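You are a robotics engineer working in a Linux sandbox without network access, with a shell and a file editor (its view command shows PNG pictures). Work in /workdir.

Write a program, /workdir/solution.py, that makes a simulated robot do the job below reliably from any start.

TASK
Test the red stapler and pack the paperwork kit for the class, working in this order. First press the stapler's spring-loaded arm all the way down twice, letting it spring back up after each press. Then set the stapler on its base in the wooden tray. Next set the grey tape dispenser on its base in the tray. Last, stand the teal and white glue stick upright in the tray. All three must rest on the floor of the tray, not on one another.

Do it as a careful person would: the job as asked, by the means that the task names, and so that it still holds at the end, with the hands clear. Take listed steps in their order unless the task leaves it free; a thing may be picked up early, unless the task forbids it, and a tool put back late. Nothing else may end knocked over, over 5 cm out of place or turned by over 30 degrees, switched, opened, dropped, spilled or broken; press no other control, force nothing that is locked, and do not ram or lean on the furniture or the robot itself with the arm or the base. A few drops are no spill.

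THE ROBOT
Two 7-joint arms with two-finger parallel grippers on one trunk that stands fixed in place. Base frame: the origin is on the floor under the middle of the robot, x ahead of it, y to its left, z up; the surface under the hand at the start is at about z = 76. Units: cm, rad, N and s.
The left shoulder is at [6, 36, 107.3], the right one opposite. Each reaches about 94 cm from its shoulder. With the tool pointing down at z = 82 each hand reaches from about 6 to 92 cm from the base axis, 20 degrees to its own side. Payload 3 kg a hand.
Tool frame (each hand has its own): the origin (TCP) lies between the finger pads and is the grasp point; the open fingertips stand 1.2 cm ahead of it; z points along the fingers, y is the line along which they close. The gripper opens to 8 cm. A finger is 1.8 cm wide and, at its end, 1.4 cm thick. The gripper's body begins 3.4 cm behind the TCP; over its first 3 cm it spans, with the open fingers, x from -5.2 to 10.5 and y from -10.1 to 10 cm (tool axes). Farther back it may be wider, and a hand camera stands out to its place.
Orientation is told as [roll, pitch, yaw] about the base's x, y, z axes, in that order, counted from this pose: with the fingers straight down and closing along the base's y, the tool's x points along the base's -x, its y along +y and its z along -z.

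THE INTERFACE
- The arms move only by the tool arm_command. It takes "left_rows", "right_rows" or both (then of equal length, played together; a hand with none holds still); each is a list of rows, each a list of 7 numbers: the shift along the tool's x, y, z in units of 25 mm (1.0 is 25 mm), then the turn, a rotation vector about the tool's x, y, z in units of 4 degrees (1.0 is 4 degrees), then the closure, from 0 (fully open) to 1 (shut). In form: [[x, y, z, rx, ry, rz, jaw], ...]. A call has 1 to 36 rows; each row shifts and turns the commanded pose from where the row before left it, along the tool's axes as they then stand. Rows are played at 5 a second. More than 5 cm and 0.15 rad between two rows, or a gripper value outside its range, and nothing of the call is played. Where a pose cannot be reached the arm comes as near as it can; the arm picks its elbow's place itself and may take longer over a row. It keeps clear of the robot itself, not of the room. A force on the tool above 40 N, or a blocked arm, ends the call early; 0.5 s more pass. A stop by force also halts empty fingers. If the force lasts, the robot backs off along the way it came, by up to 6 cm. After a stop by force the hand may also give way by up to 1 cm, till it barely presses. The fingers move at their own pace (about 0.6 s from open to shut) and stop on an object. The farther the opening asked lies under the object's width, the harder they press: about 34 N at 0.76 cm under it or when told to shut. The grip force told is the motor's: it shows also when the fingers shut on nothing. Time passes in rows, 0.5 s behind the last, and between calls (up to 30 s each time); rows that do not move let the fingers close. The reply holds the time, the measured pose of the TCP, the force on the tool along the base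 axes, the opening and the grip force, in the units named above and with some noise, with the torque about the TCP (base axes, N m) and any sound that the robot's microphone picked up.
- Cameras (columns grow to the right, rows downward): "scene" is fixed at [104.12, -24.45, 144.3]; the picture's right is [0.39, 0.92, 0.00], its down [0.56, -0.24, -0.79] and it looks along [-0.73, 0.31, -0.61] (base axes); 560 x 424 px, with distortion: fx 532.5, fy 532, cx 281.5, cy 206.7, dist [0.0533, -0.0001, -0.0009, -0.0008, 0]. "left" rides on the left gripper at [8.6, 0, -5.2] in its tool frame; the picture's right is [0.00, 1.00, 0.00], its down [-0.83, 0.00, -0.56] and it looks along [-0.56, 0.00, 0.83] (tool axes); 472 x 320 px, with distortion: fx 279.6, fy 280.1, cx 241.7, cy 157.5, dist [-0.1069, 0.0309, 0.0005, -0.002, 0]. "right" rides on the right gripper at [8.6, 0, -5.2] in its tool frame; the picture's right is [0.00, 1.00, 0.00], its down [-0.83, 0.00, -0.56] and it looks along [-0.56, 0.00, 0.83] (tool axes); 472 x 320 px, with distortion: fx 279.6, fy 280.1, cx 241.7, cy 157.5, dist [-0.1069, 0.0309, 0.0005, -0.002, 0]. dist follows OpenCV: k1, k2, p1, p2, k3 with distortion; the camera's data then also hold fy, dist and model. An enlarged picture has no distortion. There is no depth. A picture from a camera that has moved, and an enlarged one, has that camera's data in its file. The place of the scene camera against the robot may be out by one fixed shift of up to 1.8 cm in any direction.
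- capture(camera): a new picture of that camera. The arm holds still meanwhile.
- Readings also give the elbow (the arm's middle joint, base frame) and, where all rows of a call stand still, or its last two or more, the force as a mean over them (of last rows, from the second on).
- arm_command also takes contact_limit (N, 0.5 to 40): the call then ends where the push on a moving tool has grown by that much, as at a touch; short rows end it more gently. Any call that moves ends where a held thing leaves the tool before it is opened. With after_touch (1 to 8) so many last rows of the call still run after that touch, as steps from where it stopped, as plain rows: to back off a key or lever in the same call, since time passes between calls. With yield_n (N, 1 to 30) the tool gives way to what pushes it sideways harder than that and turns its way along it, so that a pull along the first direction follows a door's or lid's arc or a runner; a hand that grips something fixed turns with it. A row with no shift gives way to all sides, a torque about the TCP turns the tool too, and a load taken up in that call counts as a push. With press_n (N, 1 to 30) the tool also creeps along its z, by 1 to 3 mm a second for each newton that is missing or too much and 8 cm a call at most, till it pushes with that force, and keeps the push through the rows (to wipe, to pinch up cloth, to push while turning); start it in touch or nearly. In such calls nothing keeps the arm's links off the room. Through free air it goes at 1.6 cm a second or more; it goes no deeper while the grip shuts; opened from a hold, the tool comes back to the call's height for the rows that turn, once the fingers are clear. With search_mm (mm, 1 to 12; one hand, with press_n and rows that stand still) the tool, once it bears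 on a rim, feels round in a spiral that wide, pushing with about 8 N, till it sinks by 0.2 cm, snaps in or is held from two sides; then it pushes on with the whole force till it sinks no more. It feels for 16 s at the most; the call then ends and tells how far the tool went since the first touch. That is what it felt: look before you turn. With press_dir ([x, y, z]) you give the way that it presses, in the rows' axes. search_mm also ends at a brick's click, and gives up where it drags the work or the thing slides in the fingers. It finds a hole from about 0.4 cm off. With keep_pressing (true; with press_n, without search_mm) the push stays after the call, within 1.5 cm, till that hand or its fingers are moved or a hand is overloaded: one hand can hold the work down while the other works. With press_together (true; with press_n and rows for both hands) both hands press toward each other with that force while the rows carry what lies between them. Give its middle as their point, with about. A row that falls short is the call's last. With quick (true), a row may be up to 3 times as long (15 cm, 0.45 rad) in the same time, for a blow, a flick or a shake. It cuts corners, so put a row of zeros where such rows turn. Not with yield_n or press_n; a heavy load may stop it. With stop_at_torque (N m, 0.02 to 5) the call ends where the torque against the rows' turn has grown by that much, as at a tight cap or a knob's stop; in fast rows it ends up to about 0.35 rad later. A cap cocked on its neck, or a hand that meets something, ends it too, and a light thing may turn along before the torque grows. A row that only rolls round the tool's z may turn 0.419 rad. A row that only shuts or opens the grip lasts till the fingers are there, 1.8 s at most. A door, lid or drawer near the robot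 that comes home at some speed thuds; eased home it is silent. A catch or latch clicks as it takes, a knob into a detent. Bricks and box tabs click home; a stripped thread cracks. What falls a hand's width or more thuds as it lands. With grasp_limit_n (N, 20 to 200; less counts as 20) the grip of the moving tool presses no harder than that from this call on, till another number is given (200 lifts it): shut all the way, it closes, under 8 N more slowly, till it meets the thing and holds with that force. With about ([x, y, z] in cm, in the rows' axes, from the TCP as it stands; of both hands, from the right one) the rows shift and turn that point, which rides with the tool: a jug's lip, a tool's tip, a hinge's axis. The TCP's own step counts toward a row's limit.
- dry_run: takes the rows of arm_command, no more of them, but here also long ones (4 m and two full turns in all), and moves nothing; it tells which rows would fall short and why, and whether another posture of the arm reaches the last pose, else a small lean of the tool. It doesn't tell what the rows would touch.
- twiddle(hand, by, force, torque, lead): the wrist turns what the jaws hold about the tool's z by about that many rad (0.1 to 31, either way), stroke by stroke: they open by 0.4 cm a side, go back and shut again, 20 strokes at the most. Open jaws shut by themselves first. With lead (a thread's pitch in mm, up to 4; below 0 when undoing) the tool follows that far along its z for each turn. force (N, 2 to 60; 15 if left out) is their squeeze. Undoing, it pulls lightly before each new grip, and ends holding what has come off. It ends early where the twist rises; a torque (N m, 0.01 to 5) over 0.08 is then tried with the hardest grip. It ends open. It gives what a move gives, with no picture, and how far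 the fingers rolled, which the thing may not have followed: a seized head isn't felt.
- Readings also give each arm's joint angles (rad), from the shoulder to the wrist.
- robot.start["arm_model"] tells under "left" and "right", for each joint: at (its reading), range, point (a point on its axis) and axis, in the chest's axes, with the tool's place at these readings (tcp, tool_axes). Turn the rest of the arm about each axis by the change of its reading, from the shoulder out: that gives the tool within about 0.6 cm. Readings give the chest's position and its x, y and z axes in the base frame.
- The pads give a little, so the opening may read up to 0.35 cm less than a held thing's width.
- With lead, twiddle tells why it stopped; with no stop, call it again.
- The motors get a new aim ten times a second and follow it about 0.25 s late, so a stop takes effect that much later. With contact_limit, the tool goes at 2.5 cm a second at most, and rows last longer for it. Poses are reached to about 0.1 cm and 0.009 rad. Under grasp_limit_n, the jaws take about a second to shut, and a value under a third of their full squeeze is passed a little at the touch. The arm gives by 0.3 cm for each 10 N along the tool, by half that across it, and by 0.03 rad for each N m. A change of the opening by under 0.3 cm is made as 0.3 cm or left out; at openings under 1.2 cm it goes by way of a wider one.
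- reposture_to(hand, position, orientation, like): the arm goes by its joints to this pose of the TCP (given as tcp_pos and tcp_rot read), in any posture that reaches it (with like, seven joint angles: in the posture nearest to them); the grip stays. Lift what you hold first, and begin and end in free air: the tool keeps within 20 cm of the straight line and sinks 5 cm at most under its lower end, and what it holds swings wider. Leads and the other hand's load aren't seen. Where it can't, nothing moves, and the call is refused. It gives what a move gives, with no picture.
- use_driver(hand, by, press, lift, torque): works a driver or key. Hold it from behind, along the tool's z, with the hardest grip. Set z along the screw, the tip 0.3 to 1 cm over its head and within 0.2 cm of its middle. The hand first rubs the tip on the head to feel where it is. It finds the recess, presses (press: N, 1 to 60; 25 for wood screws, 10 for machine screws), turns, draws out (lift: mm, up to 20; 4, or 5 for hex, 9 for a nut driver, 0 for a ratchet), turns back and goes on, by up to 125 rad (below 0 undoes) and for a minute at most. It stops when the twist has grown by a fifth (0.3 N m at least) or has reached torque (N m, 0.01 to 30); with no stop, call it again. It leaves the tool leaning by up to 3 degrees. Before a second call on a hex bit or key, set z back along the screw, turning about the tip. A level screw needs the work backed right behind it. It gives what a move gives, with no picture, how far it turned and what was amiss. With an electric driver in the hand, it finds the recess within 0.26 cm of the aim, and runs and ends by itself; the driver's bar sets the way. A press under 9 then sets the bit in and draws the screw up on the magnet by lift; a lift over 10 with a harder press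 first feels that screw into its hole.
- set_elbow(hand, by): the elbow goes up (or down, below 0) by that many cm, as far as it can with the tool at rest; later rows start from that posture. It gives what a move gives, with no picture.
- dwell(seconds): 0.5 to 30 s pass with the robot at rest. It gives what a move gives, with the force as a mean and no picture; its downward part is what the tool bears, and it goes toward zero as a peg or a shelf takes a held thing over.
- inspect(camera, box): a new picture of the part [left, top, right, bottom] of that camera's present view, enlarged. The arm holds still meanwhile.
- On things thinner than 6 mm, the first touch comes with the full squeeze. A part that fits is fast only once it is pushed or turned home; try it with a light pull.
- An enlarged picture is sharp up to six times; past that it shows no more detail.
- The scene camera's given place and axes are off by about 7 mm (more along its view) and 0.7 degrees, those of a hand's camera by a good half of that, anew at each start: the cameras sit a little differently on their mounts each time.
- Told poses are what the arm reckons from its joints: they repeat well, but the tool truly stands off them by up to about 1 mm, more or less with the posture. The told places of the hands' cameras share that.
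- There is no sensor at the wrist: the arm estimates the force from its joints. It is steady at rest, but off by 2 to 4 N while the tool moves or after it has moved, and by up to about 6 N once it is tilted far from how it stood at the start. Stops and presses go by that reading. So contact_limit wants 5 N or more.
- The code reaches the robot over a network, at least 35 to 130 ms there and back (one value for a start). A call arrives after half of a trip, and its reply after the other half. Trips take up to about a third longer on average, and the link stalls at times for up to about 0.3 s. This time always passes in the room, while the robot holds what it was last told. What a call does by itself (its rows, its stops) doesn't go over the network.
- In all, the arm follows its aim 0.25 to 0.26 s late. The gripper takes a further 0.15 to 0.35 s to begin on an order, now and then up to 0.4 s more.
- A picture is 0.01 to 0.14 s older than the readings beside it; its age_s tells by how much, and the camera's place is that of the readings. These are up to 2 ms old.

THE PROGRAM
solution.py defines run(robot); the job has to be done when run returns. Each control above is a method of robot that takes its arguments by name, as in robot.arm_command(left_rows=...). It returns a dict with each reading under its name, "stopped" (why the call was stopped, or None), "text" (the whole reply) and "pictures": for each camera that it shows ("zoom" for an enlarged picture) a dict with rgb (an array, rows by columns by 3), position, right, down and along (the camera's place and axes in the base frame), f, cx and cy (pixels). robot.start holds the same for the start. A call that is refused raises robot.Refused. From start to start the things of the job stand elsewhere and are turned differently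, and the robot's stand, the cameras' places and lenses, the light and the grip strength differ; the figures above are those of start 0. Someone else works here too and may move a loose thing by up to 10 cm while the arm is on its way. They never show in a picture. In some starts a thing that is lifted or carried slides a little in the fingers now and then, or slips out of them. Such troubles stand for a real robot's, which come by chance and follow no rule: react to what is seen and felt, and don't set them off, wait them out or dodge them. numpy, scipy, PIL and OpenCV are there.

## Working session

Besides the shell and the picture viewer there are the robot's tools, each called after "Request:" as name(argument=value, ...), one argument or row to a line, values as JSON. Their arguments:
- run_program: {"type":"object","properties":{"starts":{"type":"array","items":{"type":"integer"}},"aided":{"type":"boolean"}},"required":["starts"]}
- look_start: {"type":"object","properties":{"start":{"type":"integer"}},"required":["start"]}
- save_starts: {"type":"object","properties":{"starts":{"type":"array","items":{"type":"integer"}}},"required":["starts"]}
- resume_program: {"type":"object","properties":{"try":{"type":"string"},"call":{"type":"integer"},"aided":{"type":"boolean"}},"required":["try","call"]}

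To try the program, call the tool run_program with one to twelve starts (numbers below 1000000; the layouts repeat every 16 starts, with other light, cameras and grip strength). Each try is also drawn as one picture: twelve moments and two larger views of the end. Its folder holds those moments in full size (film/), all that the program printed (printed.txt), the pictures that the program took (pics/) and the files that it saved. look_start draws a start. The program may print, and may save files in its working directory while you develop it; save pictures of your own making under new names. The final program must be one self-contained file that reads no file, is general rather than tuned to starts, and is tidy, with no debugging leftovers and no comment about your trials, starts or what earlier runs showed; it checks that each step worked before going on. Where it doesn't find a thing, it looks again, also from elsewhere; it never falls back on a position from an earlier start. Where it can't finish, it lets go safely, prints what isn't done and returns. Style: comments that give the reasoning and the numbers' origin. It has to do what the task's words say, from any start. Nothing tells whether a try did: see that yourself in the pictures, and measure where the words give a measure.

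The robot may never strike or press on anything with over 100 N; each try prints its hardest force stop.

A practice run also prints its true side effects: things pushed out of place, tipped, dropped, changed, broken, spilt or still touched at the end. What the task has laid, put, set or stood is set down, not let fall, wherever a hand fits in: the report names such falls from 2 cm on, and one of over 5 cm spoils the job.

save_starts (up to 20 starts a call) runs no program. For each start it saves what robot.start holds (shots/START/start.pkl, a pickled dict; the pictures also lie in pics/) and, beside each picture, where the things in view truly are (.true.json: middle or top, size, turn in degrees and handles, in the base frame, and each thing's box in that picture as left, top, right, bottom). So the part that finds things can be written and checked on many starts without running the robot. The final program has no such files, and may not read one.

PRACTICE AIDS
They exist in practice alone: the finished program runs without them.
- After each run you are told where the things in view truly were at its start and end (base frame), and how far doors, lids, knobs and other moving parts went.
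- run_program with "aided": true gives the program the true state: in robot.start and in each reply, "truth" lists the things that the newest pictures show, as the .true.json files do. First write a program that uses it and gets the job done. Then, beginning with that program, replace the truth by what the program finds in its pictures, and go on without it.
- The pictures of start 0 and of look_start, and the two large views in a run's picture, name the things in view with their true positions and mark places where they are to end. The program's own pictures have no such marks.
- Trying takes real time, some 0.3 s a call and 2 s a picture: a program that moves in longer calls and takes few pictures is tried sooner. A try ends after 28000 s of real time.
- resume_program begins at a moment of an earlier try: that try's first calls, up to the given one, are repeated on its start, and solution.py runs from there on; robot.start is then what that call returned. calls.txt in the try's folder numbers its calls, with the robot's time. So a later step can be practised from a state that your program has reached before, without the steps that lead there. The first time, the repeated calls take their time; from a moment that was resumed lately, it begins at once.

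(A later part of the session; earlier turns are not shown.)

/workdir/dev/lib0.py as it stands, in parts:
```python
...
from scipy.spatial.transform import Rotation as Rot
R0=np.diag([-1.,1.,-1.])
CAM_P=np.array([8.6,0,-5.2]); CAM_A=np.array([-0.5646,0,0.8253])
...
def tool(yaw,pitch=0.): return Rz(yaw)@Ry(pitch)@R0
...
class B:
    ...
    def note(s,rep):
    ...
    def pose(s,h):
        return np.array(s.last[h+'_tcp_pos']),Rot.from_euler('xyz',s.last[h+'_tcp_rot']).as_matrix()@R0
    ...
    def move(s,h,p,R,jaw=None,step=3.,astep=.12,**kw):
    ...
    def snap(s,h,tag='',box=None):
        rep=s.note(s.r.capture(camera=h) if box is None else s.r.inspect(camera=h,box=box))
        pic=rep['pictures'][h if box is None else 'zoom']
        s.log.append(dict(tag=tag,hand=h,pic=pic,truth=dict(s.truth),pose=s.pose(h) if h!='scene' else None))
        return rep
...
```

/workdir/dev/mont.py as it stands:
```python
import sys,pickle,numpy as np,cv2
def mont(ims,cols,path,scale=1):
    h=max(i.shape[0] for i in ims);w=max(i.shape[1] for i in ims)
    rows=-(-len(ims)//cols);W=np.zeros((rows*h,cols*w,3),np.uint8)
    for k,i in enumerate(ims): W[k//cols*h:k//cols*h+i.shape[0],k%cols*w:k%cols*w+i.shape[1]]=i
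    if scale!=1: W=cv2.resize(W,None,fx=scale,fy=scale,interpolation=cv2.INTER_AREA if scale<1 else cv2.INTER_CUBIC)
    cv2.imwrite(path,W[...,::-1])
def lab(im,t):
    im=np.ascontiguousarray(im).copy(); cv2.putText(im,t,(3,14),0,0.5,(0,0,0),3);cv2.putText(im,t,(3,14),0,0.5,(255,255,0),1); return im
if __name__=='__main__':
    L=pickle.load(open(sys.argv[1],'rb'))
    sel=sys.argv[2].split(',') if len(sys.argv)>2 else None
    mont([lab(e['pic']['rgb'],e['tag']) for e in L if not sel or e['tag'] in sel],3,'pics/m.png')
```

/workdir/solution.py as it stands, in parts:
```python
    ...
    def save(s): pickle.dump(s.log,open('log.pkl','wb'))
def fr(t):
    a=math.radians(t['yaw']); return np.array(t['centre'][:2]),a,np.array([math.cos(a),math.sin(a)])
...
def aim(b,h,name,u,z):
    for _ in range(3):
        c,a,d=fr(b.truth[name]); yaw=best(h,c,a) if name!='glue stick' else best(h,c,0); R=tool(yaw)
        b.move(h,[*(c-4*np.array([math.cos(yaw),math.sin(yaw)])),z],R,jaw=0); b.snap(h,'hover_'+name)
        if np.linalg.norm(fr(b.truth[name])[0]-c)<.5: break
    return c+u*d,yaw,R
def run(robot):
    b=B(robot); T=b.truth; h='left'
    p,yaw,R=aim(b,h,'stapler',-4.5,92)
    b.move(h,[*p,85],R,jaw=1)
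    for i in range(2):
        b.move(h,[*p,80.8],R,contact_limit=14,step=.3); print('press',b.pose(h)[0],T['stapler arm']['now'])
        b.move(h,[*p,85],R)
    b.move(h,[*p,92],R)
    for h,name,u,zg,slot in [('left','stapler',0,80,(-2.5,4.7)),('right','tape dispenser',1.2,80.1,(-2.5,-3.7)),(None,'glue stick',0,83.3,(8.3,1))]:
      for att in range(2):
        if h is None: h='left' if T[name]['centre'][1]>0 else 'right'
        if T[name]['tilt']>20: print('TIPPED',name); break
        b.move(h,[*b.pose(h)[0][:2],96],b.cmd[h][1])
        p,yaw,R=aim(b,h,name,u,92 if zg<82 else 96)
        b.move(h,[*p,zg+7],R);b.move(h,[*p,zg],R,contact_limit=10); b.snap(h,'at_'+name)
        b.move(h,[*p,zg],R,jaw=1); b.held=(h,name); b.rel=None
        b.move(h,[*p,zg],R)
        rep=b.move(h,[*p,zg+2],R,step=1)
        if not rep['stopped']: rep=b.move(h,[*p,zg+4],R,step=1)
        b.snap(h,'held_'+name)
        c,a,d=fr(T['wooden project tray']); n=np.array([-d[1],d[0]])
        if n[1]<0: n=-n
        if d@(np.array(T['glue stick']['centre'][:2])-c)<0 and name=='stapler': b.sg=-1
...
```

Request:
run_program(
  starts=[0,1,2,3,5,6],
  aided=true,
)

```text
start 0: the program ran to its end; ended at 125 s after 98 calls; force stops 0; side effects: none; picture: runs/005_start0/film.png
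truly, at the start (base frame, cm): stapler arm middle [54.6, 26.8, 80.1], turned to -0.0 degrees (shut 0.0, open 9.0); stapler middle [54.6, 26.7, 77.6], turned 110.0 degrees; tray top [48.2, 5.0, 76.6], turned -86.0 degrees; tape dispenser middle [45.8, -25.1, 79.6], turned -133.0 degrees; glue stick middle [67.1, 12.2, 80.8], turned -77.0 degrees; braided zip pull middle [72.4, -10.1, 76.4], turned 8.0 degrees; braided zip pull middle [72.4, -4.9, 76.4], turned -6.0 degrees; flip lid middle [81.8, -4.9, 80.9], turned to -0.0 degrees (shut 0.0, open 140.0); flip lid middle [83.2, -4.8, 80.9], turned to -0.0 degrees (shut 0.0, open 140.0); wooden project tray middle [48.2, 5.0, 77.4], turned -86.0 degrees; pale pink bead box middle [81.8, -5.0, 78.4], turned -85.0 degrees; receipt pad middle [74.0, -30.0, 76.4], turned -90.0 degrees; flip lid middle [84.5, -4.6, 80.9], turned to -0.0 degrees (shut 0.0, open 140.0); silver bead box middle [83.2, -5.0, 78.4], turned -87.0 degrees; flip lid middle [85.8, -4.7, 80.9], turned to -0.0 degrees (shut 0.0, open 140.0); peach bead box middle [84.5, -4.8, 78.4], turned -85.0 degrees
truly, at the end (base frame, cm): stapler arm middle [53.2, 2.9, 80.7], turned to -0.0 degrees (shut 0.0, open 9.0); stapler middle [53.2, 2.8, 78.2], turned 94.0 degrees; tape dispenser middle [44.8, 2.2, 80.2], turned -86.0 degrees; glue stick middle [48.6, 13.3, 81.4], turned -77.0 degrees; receipt pad middle [74.0, -30.0, 76.4], turned -90.0 degrees; wooden project tray middle [48.2, 5.0, 77.4], turned -86.0 degrees; braided zip pull middle [72.4, -10.1, 76.4], turned 8.0 degrees; braided zip pull middle [72.4, -4.9, 76.4], turned -6.0 degrees; pattern handout middle [82.8, 40.4, 76.0], its own corners [[69.1, 52.3, 76.0], [67.0, 31.4, 76.0], [96.6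, 28.6, 76.5], [98.6, 49.5, 76.0]], 100% lying open; pattern handout middle [84.5, 27.7, 76.0], its own corners [[68.8, 36.9, 76.0], [70.6, 16.0, 76.3], [100.2, 18.4, 76.0], [98.4, 39.3, 76.0]], 100% lying open
truly, parts that move: stapler arm turns from 0 (shut) to 9 (open) degrees: -0 at the start, -0 to 8 on the way, -0 at the end; flip lid turns from 0 (shut) to 140 (open) degrees: -0 at the start, -0 to -0 on the way, -0 at the end; flip lid turns from 0 (shut) to 140 (open) degrees: -0 at the start, -0 to -0 on the way, -0 at the end; flip lid turns from 0 (shut) to 140 (open) degrees: -0 at the start, -0 to -0 on the way, -0 at the end; flip lid turns from 0 (shut) to 140 (open) degrees: -0 at the start, -0 to -0 on the way, -0 at the end; flip lid turns from 0 (shut) to 140 (open) degrees: -0 at the start, -0 to -0 on the way, -0 at the end
  TEXT 4 heard: thud
press [56.25 22.3  81.82] 8.0
  TEXT 6 heard: thud
press [56.16 22.41 81.86] 7.8
 held 16 24.6 stapler [-0.21  0.08  2.05] tilt 2 z [76.0, 79.3] w 3.55 34.2
set stapler 0.4 [76.6, 79.9] 2
 held 40 55.9 tape dispenser [-1.26 -0.04  0.53] tilt 0 z [76.0, 83.2] w 5.8 34.1
 held 45 60.9 tape dispenser [-0.96 -0.09  4.51] tilt 0 z [76.0, 83.2] w 3.8 0.1
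  TEXT 45 stopped in row 3 (right hand): the held thing left the tool; the commanded pose is now the measured one
LOST tape dispenser {'name': 'tape dispenser', 'centre': [45.4, -16.1, 79.6], 'size': [15.0, 5.8, 7.2], 'yaw': -117.0, 'tilt': 0, 'foot_top_z': [76.0, 83.2]}
 held 57 73.7 tape dispenser [-1.18 -0.06  0.56] tilt 0 z [76.0, 83.2] w 5.8 34.1
set tape dispenser 0.65 [76.6, 83.8] 0
 held 81 103.3 glue stick [-0.09 -0.05  2.31] tilt 0 z [76.0, 85.7] w 2.39 34.1
set glue stick 0.51 [76.6, 86.3] 0

start 1: the program ran to its end; ended at 107 s after 81 calls; force stops 2, the hardest at 47 N; side effects: none; picture: runs/005_start1/film.png
truly, at the start (base frame, cm): stapler arm middle [54.5, 25.1, 80.1], turned to -0.0 degrees (shut 0.0, open 9.0); stapler middle [54.5, 25.2, 77.6], turned -109.0 degrees; tray top [57.7, -4.2, 76.6], turned 118.0 degrees; tape dispenser middle [50.5, -31.4, 79.6], turned -91.0 degrees; glue stick middle [63.6, 15.3, 80.8], turned -61.0 degrees; wooden project tray middle [57.7, -4.2, 77.4], turned 118.0 degrees; bead jar lid middle [74.0, 50.0, 84.4], turned -90.0 degrees; braided zip pull middle [77.4, -20.1, 76.4], turned 8.0 degrees; braided zip pull middle [77.4, -14.9, 76.4], turned -6.0 degrees; bead jar middle [74.0, 50.0, 80.4], turned -90.0 degrees
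truly, at the end (base frame, cm): stapler arm middle [63.1, -4.2, 80.7], turned to -0.0 degrees (shut 0.0, open 9.0); stapler middle [63.1, -4.1, 78.2], turned -62.0 degrees; tray top [57.7, -4.2, 76.6], turned 118.0 degrees; tape dispenser middle [48.3, -25.4, 79.6], turned -96.0 degrees; glue stick middle [54.8, 3.5, 81.4], turned -61.0 degrees; wooden project tray middle [57.7, -4.2, 77.4], turned 118.0 degrees; braided zip pull middle [77.4, -20.1, 76.4], turned 8.0 degrees; braided zip pull middle [77.4, -14.9, 76.4], turned -6.0 degrees; receipt pad middle [79.0, -40.0, 76.4], turned -90.0 degrees
truly, parts that move: stapler arm turns from 0 (shut) to 9 (open) degrees: -0 at the start, -0 to 8.1 on the way, -0 at the end; flip lid turns from 0 (shut) to 140 (open) degrees: -0 at the start, -0 to -0 on the way, -0 at the end; flip lid turns from 0 (shut) to 140 (open) degrees: -0 at the start, -0 to -0 on the way, -0 at the end; flip lid turns from 0 (shut) to 140 (open) degrees: -0 at the start, -0 to -0 on the way, -0 at the end; flip lid turns from 0 (shut) to 140 (open) degrees: -0 at the start, -0 to -0 on the way, -0 at the end
  TEXT 4 heard: thud
press [56.05 29.6  81.77] 8.0
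  TEXT 6 heard: thud
press [55.96 29.46 81.78] 8.1
 held 16 24.9 stapler [0.19 0.06 2.25] tilt 0 z [76.0, 79.2] w 3.52 34.8
set stapler 0.43 [76.6, 79.8] 0
 MOVED 36 50.7 tape dispenser [50.5, -31.4, 79.6] -91.0 -> [49.2, -26.7, 79.6] -92.0 0 hands [49.84, 29.9, 102.03] [50.43, -32.61, 87.13]
 MOVED 37 54.2 tape dispenser [49.2, -26.7, 79.6] -92.0 -> [48.9, -25.3, 79.6] -92.0 0 hands [49.86, 29.88, 102.03] [50.45, -32.61, 80.87]
  TEXT 39 stopped in row 1 (right hand): the force on the tool passed its limit at 40 N (the readings are from after the stop); the commanded pose is now the measured one
 held 40 56.3 tape dispenser [-7.21  1.74  1.17] tilt 0 z [76.0, 83.2] w 2.82 3.8
  TEXT 40 stopped in row 1 (right hand): the force on the tool passed its limit at 47 N (the readings are from after the stop); the commanded pose is now the measured one
 held 41 57.3 tape dispenser [-7.2   2.23  2.47] tilt 0 z [76.0, 83.2] w 0.0 21.4
 held 42 58.3 tape dispenser [-7.18  2.29  4.51] tilt 0 z [76.0, 83.2] w 0.0 21.8
 held 44 59.3 tape dispenser [-4.31  3.62  4.48] tilt 0 z [76.0, 83.2] w 0.0 22.0
 held 45 60.3 tape dispenser [-1.69  5.49  4.52] tilt 0 z [76.0, 83.2] w 0.0 22.0
 held 46 61.2 tape dispenser [0.62 7.76 4.47] tilt 0 z [76.0, 83.2] w 0.0 22.1
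 held 47 62.2 tape dispenser [ 2.39 10.53  4.49] tilt 0 z [76.0, 83.2] w 0.0 22.1
 held 48 63.2 tape dispenser [ 3.8  13.47  4.55] tilt 0 z [76.0, 83.2] w 0.0 21.8
 held 49 64.2 tape dispenser [ 4.67 16.81  4.55] tilt 0 z [76.0, 83.2] w 0.0 22.1
 held 51 67.8 tape dispenser [ 4.71 16.85  0.05] tilt 0 z [76.0, 83.2] w 0.0 22.1
set tape dispenser -0.56 [76.0, 83.2] 0
 held 64 85.4 glue stick [-0.02  0.    2.46] tilt 0 z [76.0, 85.7] w 2.42 34.7
set glue stick 0.65 [76.6, 86.3] 0

start 2: the program ran to its end; ended at 110 s after 82 calls; force stops 0; side effects: none; picture: runs/005_start2/film.png
truly, at the start (base frame, cm): stapler arm middle [61.4, 29.0, 80.1], turned to -0.0 degrees (shut 0.0, open 9.0); stapler middle [61.5, 29.1, 77.6], turned -130.0 degrees; tray top [54.4, -1.3, 76.6], turned 59.0 degrees; tape dispenser middle [60.4, -25.9, 79.6], turned -111.0 degrees; glue stick middle [87.7, 10.5, 80.8], turned -179.0 degrees; bead jar lid middle [74.0, 60.0, 84.4], turned -90.0 degrees; bead jar middle [74.0, 60.0, 80.4], turned -90.0 degrees; wooden project tray middle [54.4, -1.3, 77.4], turned 59.0 degrees; bead jar lid middle [74.0, 69.0, 84.4], turned -90.0 degrees; pattern handout middle [87.8, 40.4, 76.0], its own corners [[74.1, 52.3, 76.0], [72.0, 31.4, 76.0], [101.6, 28.6, 76.5], [103.6, 49.5, 76.0]], 100% lying open; bead jar middle [74.0, 69.0, 80.4], turned -90.0 degrees; braided zip pull middle [77.4, -10.1, 76.4], turned 8.0 degrees; pattern handout middle [89.5, 27.7, 76.0], its own corners [[73.8, 36.9, 76.0], [75.6, 16.0, 76.3], [105.2, 18.4, 76.0], [103.4, 39.3, 76.0]], 100% lying open; braided zip pull middle [77.4, -4.9, 76.4], turned -6.0 degrees
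truly, at the end (base frame, cm): stapler arm middle [48.9, -1.0, 80.7], turned to -0.0 degrees (shut 0.0, open 9.0); stapler middle [49.0, -0.9, 78.2], turned -121.0 degrees; tray top [54.4, -1.3, 76.6], turned 59.0 degrees; tape dispenser middle [56.4, -5.4, 80.2], turned -121.0 degrees; glue stick middle [87.7, 10.5, 80.8], turned -179.0 degrees; wooden project tray middle [54.4, -1.3, 77.4], turned 59.0 degrees; receipt pad middle [79.0, -30.0, 76.4], turned -90.0 degrees; braided zip pull middle [77.4, -10.1, 76.4], turned 8.0 degrees; bead jar lid middle [74.0, 60.0, 84.4], turned -90.0 degrees; braided zip pull middle [77.4, -4.9, 76.4], turned -6.0 degrees; bead jar middle [74.0, 60.0, 80.4], turned -90.0 degrees
truly, parts that move: stapler arm turns from 0 (shut) to 9 (open) degrees: -0 at the start, -0 to 8 on the way, -0 at the end; flip lid turns from 0 (shut) to 140 (open) degrees: -0 at the start, -0 to -0 on the way, -0 at the end; flip lid turns from 0 (shut) to 140 (open) degrees: -0 at the start, -0 to -0 on the way, -0 at the end; flip lid turns from 0 (shut) to 140 (open) degrees: -0 at the start, -0 to -0 on the way, -0 at the end; flip lid turns from 0 (shut) to 140 (open) degrees: -0 at the start, -0 to -0 on the way, -0 at the end; flip lid turns from 0 (shut) to 140 (open) degrees: -0 at the start, -0 to -0 on the way, -0 at the end
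pe dispenser 0.69 [76.6, 83.8] 0
  TEXT 58 left hand out of reach, approached as far as the arm can: row 13 (row 13: the arm is stretched; short by 1.7 cm and 0.0 rad)
short left [83.7 10.5 96. ] [82.25 11.42 95.89]
  TEXT 60 left hand out of reach, approached as far as the arm can: row 1 (row 1: the arm is stretched; short by 2.5 cm and 0.0 rad)
short left [87.7 10.5 90.3] [82.25 11.41 95.84]
  TEXT 61 left hand out of reach, approached as far as the arm can: row 1 (row 1: the arm is stretched; short by 1.9 cm and 0.0 rad)
short left [87.7 10.5 83.3] [82.4  11.47 94.97]
  TEXT 63 left hand out of reach, approached as far as the arm can: row 1 (row 1: the arm is stretched; short by 2.2 cm and 0.0 rad)
short left [87.7 10.5 83.3] [82.48 11.42 94.58]
 held 64 85.2 glue stick [-5.17 -0.87 13.5 ] tilt 0 z [76.0, 85.7] w 0.0 31.3
  TEXT 64 left hand out of reach, approached as far as the arm can: row 1 (row 1: the arm is stretched; short by 2.2 cm and 0.0 rad)
short left [87.7 10.5 83.3] [82.53 11.42 94.3 ]
 held 65 86.0 glue stick [-5.13 -0.92 13.11] tilt 0 z [76.0, 85.7] w 0.0 30.9
  TEXT 65 left hand out of reach, approached as far as the arm can: row 1 (row 1: the arm is stretched; short by 0.7 cm and 0.0 rad)
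short left [87.7 10.5 85.3] [82.57 11.47 93.91]
  TEXT 66 left hand out of reach, approached as far as the arm can: row 1 (row 1: the arm is stretched; short by 0.9 cm and 0.0 rad)
short left [87.7 10.5 87.3] [82.54 11.42 93.8 ]
  TEXT 68 left hand out of reach, approached as far as the arm can: row 1 (row 1: the arm is stretched; short by 0.9 cm and 0.0 rad)
short left [87.7 10.5 91.3] [82.55 11.43 93.84]
 held 69 88.4 glue stick [-5.13 -0.57 13.01] tilt 0 z [76.0, 85.7] w 0.0 31.2
  TEXT 69 left hand out of reach, approached as far as the arm can: row 1 (row 1: the arm is stretched; short by 1.4 cm and 0.0 rad)
short left [82.7  9.8 93.8] [82.52 11.12 93.79]
 held 70 89.7 glue stick [-9.89  1.32 13.01] tilt 0 z [76.0, 85.7] w 0.0 31.1
 held 71 91.1 glue stick [-14.89   2.09  13.12] tilt 0 z [76.0, 85.7] w 0.0 31.0
 held 72 92.2 glue stick [-19.85   2.8   13.08] tilt 0 z [76.0, 85.7] w 0.0 31.2
 held 73 93.4 glue stick [-24.83   3.5   13.1 ] tilt 0 z [76.0, 85.7] w 0.0 31.1
 held 74 94.6 glue stick [-29.85   4.1   13.16] tilt 0 z [76.0, 85.7] w 0.0 30.7
 held 76 102.5 glue stick [-29.81   4.11   2.2 ] tilt 0 z [76.0, 85.7] w 0.0 30.8
 held 77 103.2 glue stick [-29.83   4.11   1.97] tilt 0 z [76.0, 85.7] w 0.0 30.7
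set glue stick -0.57 [76.0, 85.7] 0

start 3: the program ran to its end; ended at 111 s after 81 calls; force stops 0; side effects: none; picture: runs/005_start3/film.png
truly, at the start (base frame, cm): stapler arm middle [48.9, 12.5, 80.1], turned to -0.0 degrees (shut 0.0, open 9.0); stapler middle [49.0, 12.6, 77.6], turned -114.0 degrees; tray top [50.9, -6.7, 76.6], turned -176.0 degrees; tape dispenser middle [52.5, -29.6, 79.6], turned -68.0 degrees; glue stick middle [66.8, 10.0, 80.8], turned 154.0 degrees; receipt pad middle [74.0, -35.0, 76.4], turned -90.0 degrees; braided zip pull middle [72.4, -15.1, 76.4], turned 8.0 degrees; braided zip pull middle [72.4, -9.9, 76.4], turned -6.0 degrees; bead jar lid middle [69.0, 55.0, 84.4], turned -90.0 degrees; flip lid middle [81.8, -9.9, 80.9], turned to -0.0 degrees (shut 0.0, open 140.0); flip lid middle [83.2, -9.8, 80.9], turned to -0.0 degrees (shut 0.0, open 140.0); wooden project tray middle [50.9, -6.7, 77.4], turned -176.0 degrees; pale pink bead box middle [81.8, -10.0, 78.4], turned -85.0 degrees; flip lid middle [84.5, -9.6, 80.9], turned to -0.0 degrees (shut 0.0, open 140.0); bead jar middle [69.0, 55.0, 80.4], turned -90.0 degrees; silver bead box middle [83.2, -10.0, 78.4], turned -87.0 degrees
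truly, at the end (base frame, cm): stapler arm middle [48.0, -2.1, 80.7], turned to -0.0 degrees (shut 0.0, open 9.0); stapler middle [47.9, -2.2, 78.2], turned 4.0 degrees; tray top [50.9, -6.7, 76.6], turned -176.0 degrees; tape dispenser middle [48.6, -10.7, 80.2], turned -176.0 degrees; glue stick middle [59.0, -5.1, 81.4], turned 154.0 degrees; wooden project tray middle [50.9, -6.7, 77.4], turned -176.0 degrees; receipt pad middle [74.0, -35.0, 76.4], turned -90.0 degrees; braided zip pull middle [72.4, -15.1, 76.4], turned 8.0 degrees; braided zip pull middle [72.4, -9.9, 76.4], turned -6.0 degrees; pattern handout middle [82.8, 35.4, 76.0], its own corners [[69.1, 47.3, 76.0], [67.0, 26.4, 76.0], [96.6, 23.6, 76.5], [98.6, 44.5, 76.0]], 100% lying open; flip lid middle [81.8, -9.9, 80.9], turned to -0.0 degrees (shut 0.0, open 140.0); pattern handout middle [84.5, 22.7, 76.0], its own corners [[68.8, 31.9, 76.0], [70.6, 11.0, 76.3], [100.2, 13.4, 76.0], [98.4, 34.3, 76.0]], 100% lying open; flip lid middle [83.2, -9.8, 80.9], turned to -0.0 degrees (shut 0.0, open 140.0); pale pink bead box middle [81.8, -10.0, 78.4], turned -85.0 degrees
truly, parts that move: stapler arm turns from 0 (shut) to 9 (open) degrees: -0 at the start, -0 to 8.1 on the way, -0 at the end; flip lid turns from 0 (shut) to 140 (open) degrees: -0 at the start, -0 to -0 on the way, -0 at the end; flip lid turns from 0 (shut) to 140 (open) degrees: -0 at the start, -0 to -0 on the way, -0 at the end; flip lid turns from 0 (shut) to 140 (open) degrees: -0 at the start, -0 to -0 on the way, -0 at the end; flip lid turns from 0 (shut) to 140 (open) degrees: -0 at the start, -0 to -0 on the way, -0 at the end
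  TEXT 4 heard: thud
press [50.9  16.69 81.81] 8.1
  TEXT 6 heard: thud
press [50.87 16.78 81.78] 8.1
 held 16 24.9 stapler [0.03 0.1  2.21] tilt 0 z [76.0, 79.2] w 3.56 20.7
set stapler 0.45 [76.6, 79.9] 1
 held 40 57.7 tape dispenser [-1.19 -0.02  0.44] tilt 0 z [76.0, 83.2] w 5.8 20.7
 held 46 63.8 tape dispenser [-1.15 -0.02  0.45] tilt 2 z [79.8, 87.4] w 5.8 20.4
 held 51 71.4 tape dispenser [-1.13 -0.04  0.47] tilt 0 z [76.6, 83.8] w 5.8 20.8
set tape dispenser 0.56 [76.6, 83.8] 0
 held 64 88.5 glue stick [ 0.03 -0.05  2.39] tilt 0 z [76.0, 85.7] w 2.4 20.9
set glue stick 0.58 [76.6, 86.3] 0

start 5: the program ran to its end; ended at 104 s after 81 calls; force stops 0; side effects: none; picture: runs/005_start5/film.png
truly, at the start (base frame, cm): stapler arm middle [47.8, 28.5, 80.1], turned to -0.0 degrees (shut 0.0, open 9.0); stapler middle [47.9, 28.4, 77.6], turned 133.0 degrees; tray top [50.2, 6.3, 76.6], turned 106.0 degrees; tape dispenser middle [50.2, -19.1, 79.6], turned -108.0 degrees; glue stick middle [65.9, 6.2, 80.8], turned 76.0 degrees; braided zip pull middle [72.4, -10.1, 76.4], turned 8.0 degrees; flip lid middle [81.8, -4.9, 80.9], turned to -0.0 degrees (shut 0.0, open 140.0); braided zip pull middle [72.4, -4.9, 76.4], turned -6.0 degrees; flip lid middle [83.2, -4.8, 80.9], turned to -0.0 degrees (shut 0.0, open 140.0); flip lid middle [84.5, -4.6, 80.9], turned to -0.0 degrees (shut 0.0, open 140.0); flip lid middle [85.8, -4.7, 80.9], turned to -0.0 degrees (shut 0.0, open 140.0); pale pink bead box middle [81.8, -5.0, 78.4], turned -85.0 degrees; bead jar lid middle [69.0, 60.0, 84.4], turned -90.0 degrees; silver bead box middle [83.2, -5.0, 78.4], turned -87.0 degrees; peach bead box middle [84.5, -4.8, 78.4], turned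 -85.0 degrees; receipt pad middle [74.0, -30.0, 76.4], turned -90.0 degrees
truly, at the end (base frame, cm): stapler arm middle [53.8, 10.0, 80.7], turned to -0.0 degrees (shut 0.0, open 9.0); stapler middle [53.9, 9.9, 78.2], turned 106.0 degrees; tape dispenser middle [45.9, 7.6, 80.2], turned -74.0 degrees; glue stick middle [53.4, -1.4, 81.4], turned 76.0 degrees; wooden project tray middle [50.2, 6.3, 77.4], turned 106.0 degrees; receipt pad middle [74.0, -30.0, 76.4], turned -90.0 degrees; braided zip pull middle [72.4, -10.1, 76.4], turned 8.0 degrees; braided zip pull middle [72.4, -4.9, 76.4], turned -6.0 degrees; pattern handout middle [82.8, 40.4, 76.0], its own corners [[69.1, 52.3, 76.0], [67.0, 31.4, 76.0], [96.6, 28.6, 76.5], [98.6, 49.5, 76.0]], 100% lying open; pattern handout middle [84.5, 27.7, 76.0], its own corners [[68.8, 36.9, 76.0], [70.6, 16.0, 76.3], [100.2, 18.4, 76.0], [98.4, 39.3, 76.0]], 100% lying open
truly, parts that move: stapler arm turns from 0 (shut) to 9 (open) degrees: -0 at the start, -0 to 8 on the way, -0 at the end; flip lid turns from 0 (shut) to 140 (open) degrees: -0 at the start, -0 to -0 on the way, -0 at the end; flip lid turns from 0 (shut) to 140 (open) degrees: -0 at the start, -0 to -0 on the way, -0 at the end; flip lid turns from 0 (shut) to 140 (open) degrees: -0 at the start, -0 to -0 on the way, -0 at the end; flip lid turns from 0 (shut) to 140 (open) degrees: -0 at the start, -0 to -0 on the way, -0 at the end
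  TEXT 4 heard: thud
press [51.12 24.97 81.78] 8.0
  TEXT 6 heard: thud
press [50.99 25.06 81.85] 7.8
 held 16 22.8 stapler [-0.3  -0.02  2.23] tilt 1 z [76.0, 79.2] w 3.54 23.6
set stapler 0.48 [76.6, 79.9] 1
 held 40 51.8 tape dispenser [-1.2  -0.04  0.52] tilt 0 z [76.0, 83.2] w 5.8 24.4
set tape dispenser 0.65 [76.6, 83.8] 0
 held 64 82.0 glue stick [ 0.05 -0.02  2.45] tilt 0 z [76.0, 85.7] w 2.39 24.1
set glue stick 0.67 [76.6, 86.3] 0

start 6: the program ran to its end; ended at 107 s after 81 calls; force stops 0; side effects: none; picture: runs/005_start6/film.png
truly, at the start (base frame, cm): stapler arm middle [57.0, 32.3, 80.1], turned to -0.0 degrees (shut 0.0, open 9.0); stapler middle [56.9, 32.4, 77.6], turned -31.0 degrees; tray top [55.0, -1.9, 76.6], turned 154.0 degrees; tape dispenser middle [51.1, -32.4, 79.6], turned -163.0 degrees; glue stick middle [76.8, 3.1, 80.8], turned 106.0 degrees; braided zip pull middle [77.4, -15.1, 76.4], turned 8.0 degrees; braided zip pull middle [77.4, -9.9, 76.4], turned -6.0 degrees; wooden project tray middle [55.0, -1.9, 77.4], turned 154.0 degrees; flip lid middle [86.8, -9.9, 80.9], turned to -0.0 degrees (shut 0.0, open 140.0); flip lid middle [88.2, -9.8, 80.9], turned to -0.0 degrees (shut 0.0, open 140.0); pale pink bead box middle [86.8, -10.0, 78.4], turned -85.0 degrees; receipt pad middle [79.0, -35.0, 76.4], turned -90.0 degrees; flip lid middle [89.5, -9.6, 80.9], turned to -0.0 degrees (shut 0.0, open 140.0); silver bead box middle [88.2, -10.0, 78.4], turned -87.0 degrees; flip lid middle [90.8, -9.7, 80.9], turned to -0.0 degrees (shut 0.0, open 140.0); peach bead box middle [89.5, -9.8, 78.4], turned -85.0 degrees
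truly, at the end (base frame, cm): stapler arm middle [54.8, 3.4, 80.7], turned to -0.0 degrees (shut 0.0, open 9.0); stapler middle [54.7, 3.4, 78.2], turned -25.0 degrees; tray top [55.0, -1.9, 76.6], turned 154.0 degrees; tape dispenser middle [51.0, -4.1, 80.2], turned -26.0 degrees; glue stick middle [62.9, -4.6, 81.4], turned 106.0 degrees; wooden project tray middle [55.0, -1.9, 77.4], turned 154.0 degrees; braided zip pull middle [77.4, -15.1, 76.4], turned 8.0 degrees; receipt pad middle [79.0, -35.0, 76.4], turned -90.0 degrees; braided zip pull middle [77.4, -9.9, 76.4], turned -6.0 degrees
truly, parts that move: stapler arm turns from 0 (shut) to 9 (open) degrees: -0 at the start, -0 to 8.1 on the way, -0 at the end; flip lid turns from 0 (shut) to 140 (open) degrees: -0 at the start, -0 to -0 on the way, -0 at the end; flip lid turns from 0 (shut) to 140 (open) degrees: -0 at the start, -0 to -0 on the way, -0 at the end; flip lid turns from 0 (shut) to 140 (open) degrees: -0 at the start, -0 to -0 on the way, -0 at the end; flip lid turns from 0 (shut) to 140 (open) degrees: -0 at the start, -0 to -0 on the way, -0 at the end; flip lid turns from 0 (shut) to 140 (open) degrees: -0 at the start, -0 to -0 on the way, -0 at the end
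  TEXT 4 heard: thud
press [53.01 34.8  81.79] 8.1
  TEXT 6 heard: thud
press [53.05 34.72 81.83] 8.0
 held 16 21.9 stapler [ 0.02 -0.02  2.18] tilt 0 z [76.0, 79.2] w 3.55 20.8
set stapler 0.41 [76.6, 79.8] 0
 held 40 51.0 tape dispenser [-1.17 -0.01  0.55] tilt 0 z [76.0, 83.2] w 5.79 20.8
set tape dispenser 0.65 [76.6, 83.8] 0
 held 64 84.2 glue stick [-0.17 -0.04  2.48] tilt 0 z [76.0, 85.7] w 2.41 21.0
set glue stick 0.67 [76.6, 86.3] 0
```

```bash
cd /workdir
python3 - <<'E'
s=open('dev/lib0.py').read()
s=s.replace("R0=np.diag","import builtins\nLOG=open('trace.txt','w')\ndef print(*a): builtins.print(*a,file=LOG,flush=True)\nR0=np.diag",1)
s+='''    def both(s,tg):
        rows={h:s.rows(h,*tg[h],step=4,astep=.13) for h in tg}; n=max(map(len,rows.values()))
        for h in rows: rows[h]+=[[0.]*6+[s.jaw[h]]]*(n-len(rows[h]))
        rep=s.note(s.r.arm_command(**{h+'_rows':rows[h] for h in rows}))
        for h in tg:
            q,Q=s.pose(h); e=np.linalg.norm(q-tg[h][0])
            s.cmd[h]=(q,Q) if e>1 else (np.array(tg[h][0],float),tg[h][1])
            if e>.5: print('short',h,tg[h][0],q)
            print(h,rep[h+'_joint angles'])
'''
open('dev/lib0.py','w').write(s)
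t=open('solution.py').read()
t=t[t.index('def fr(t)'):]
t=t.replace("""    p,yaw,R=aim(b,h,'stapler',-4.5,92)
""","""    for k,(yaw,pitch,x,dy,z) in enumerate([(0,.4,57,0,112),(-1.2,0,60,14,108),(1.2,0,60,-14,108)]):
        b.both({hh:(np.array([x,sg*20+dy,z]),tool(yaw,pitch)) for hh,sg in(('left',1),('right',-1))})
        for hh in('left','right'): b.snap(hh,f'sv{k}')
    b.both({hh:(np.array([50,sg*30,104]),tool(0)) for hh,sg in(('left',1),('right',-1))})
    p,yaw,R=aim(b,h,'stapler',-4.5,92)
""")
t=t.replace("""        b.move(h,[*p,80.8],R,contact_limit=14,step=.3); print('press',b.pose(h)[0],T['stapler arm']['now'])
""","""        b.move(h,[*p,83.4],R); b.snap(h,'prepress'); f0=b.last['left_wrist_force']
        rep=b.note(robot.arm_command(left_rows=[[0,0,0,0,0,0,1]]*10,press_n=16)); print('press',f0,b.pose(h)[0],rep['left_wrist_force'],T['stapler arm']['now'],rep['time'],rep['text'].split('elbow')[-1][:400].replace('\\n','|')); b.snap(h,'pressed')
        b.cmd[h]=b.pose(h); b.move(h,[*p,85],R); print('up',b.pose(h)[0]); b.cmd[h]=b.pose(h)
""")
t=t.replace("b.move(h,[*p,zg+7],R);b.move(h,[*p,zg],R,contact_limit=10); b.snap(h,'at_'+name)","""for _ in range(2):
            c0=fr(T[name])[0]
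            b.move(h,[*p,zg+6],R); b.snap(h,'near_'+name)
            if np.linalg.norm(fr(T[name])[0]-c0)<.3: b.move(h,[*p,zg],R,contact_limit=10); b.snap(h,'at_'+name)
            if np.linalg.norm(fr(T[name])[0]-c0)<.3: break
            b.move(h,[*p,95],R); p,yaw,R=aim(b,h,name,u,92 if zg<82 else 96)""")
t=t.replace("if T[name]['tilt']>20: print","if np.hypot(T[name]['centre'][0]-6,abs(T[name]['centre'][1])-36)>84: break\n        if T[name]['tilt']>20: print")
open('dev/proto.py','w').write(t)
open('solution.py','w').write(s+t)
E
```

```text
(no output)
```

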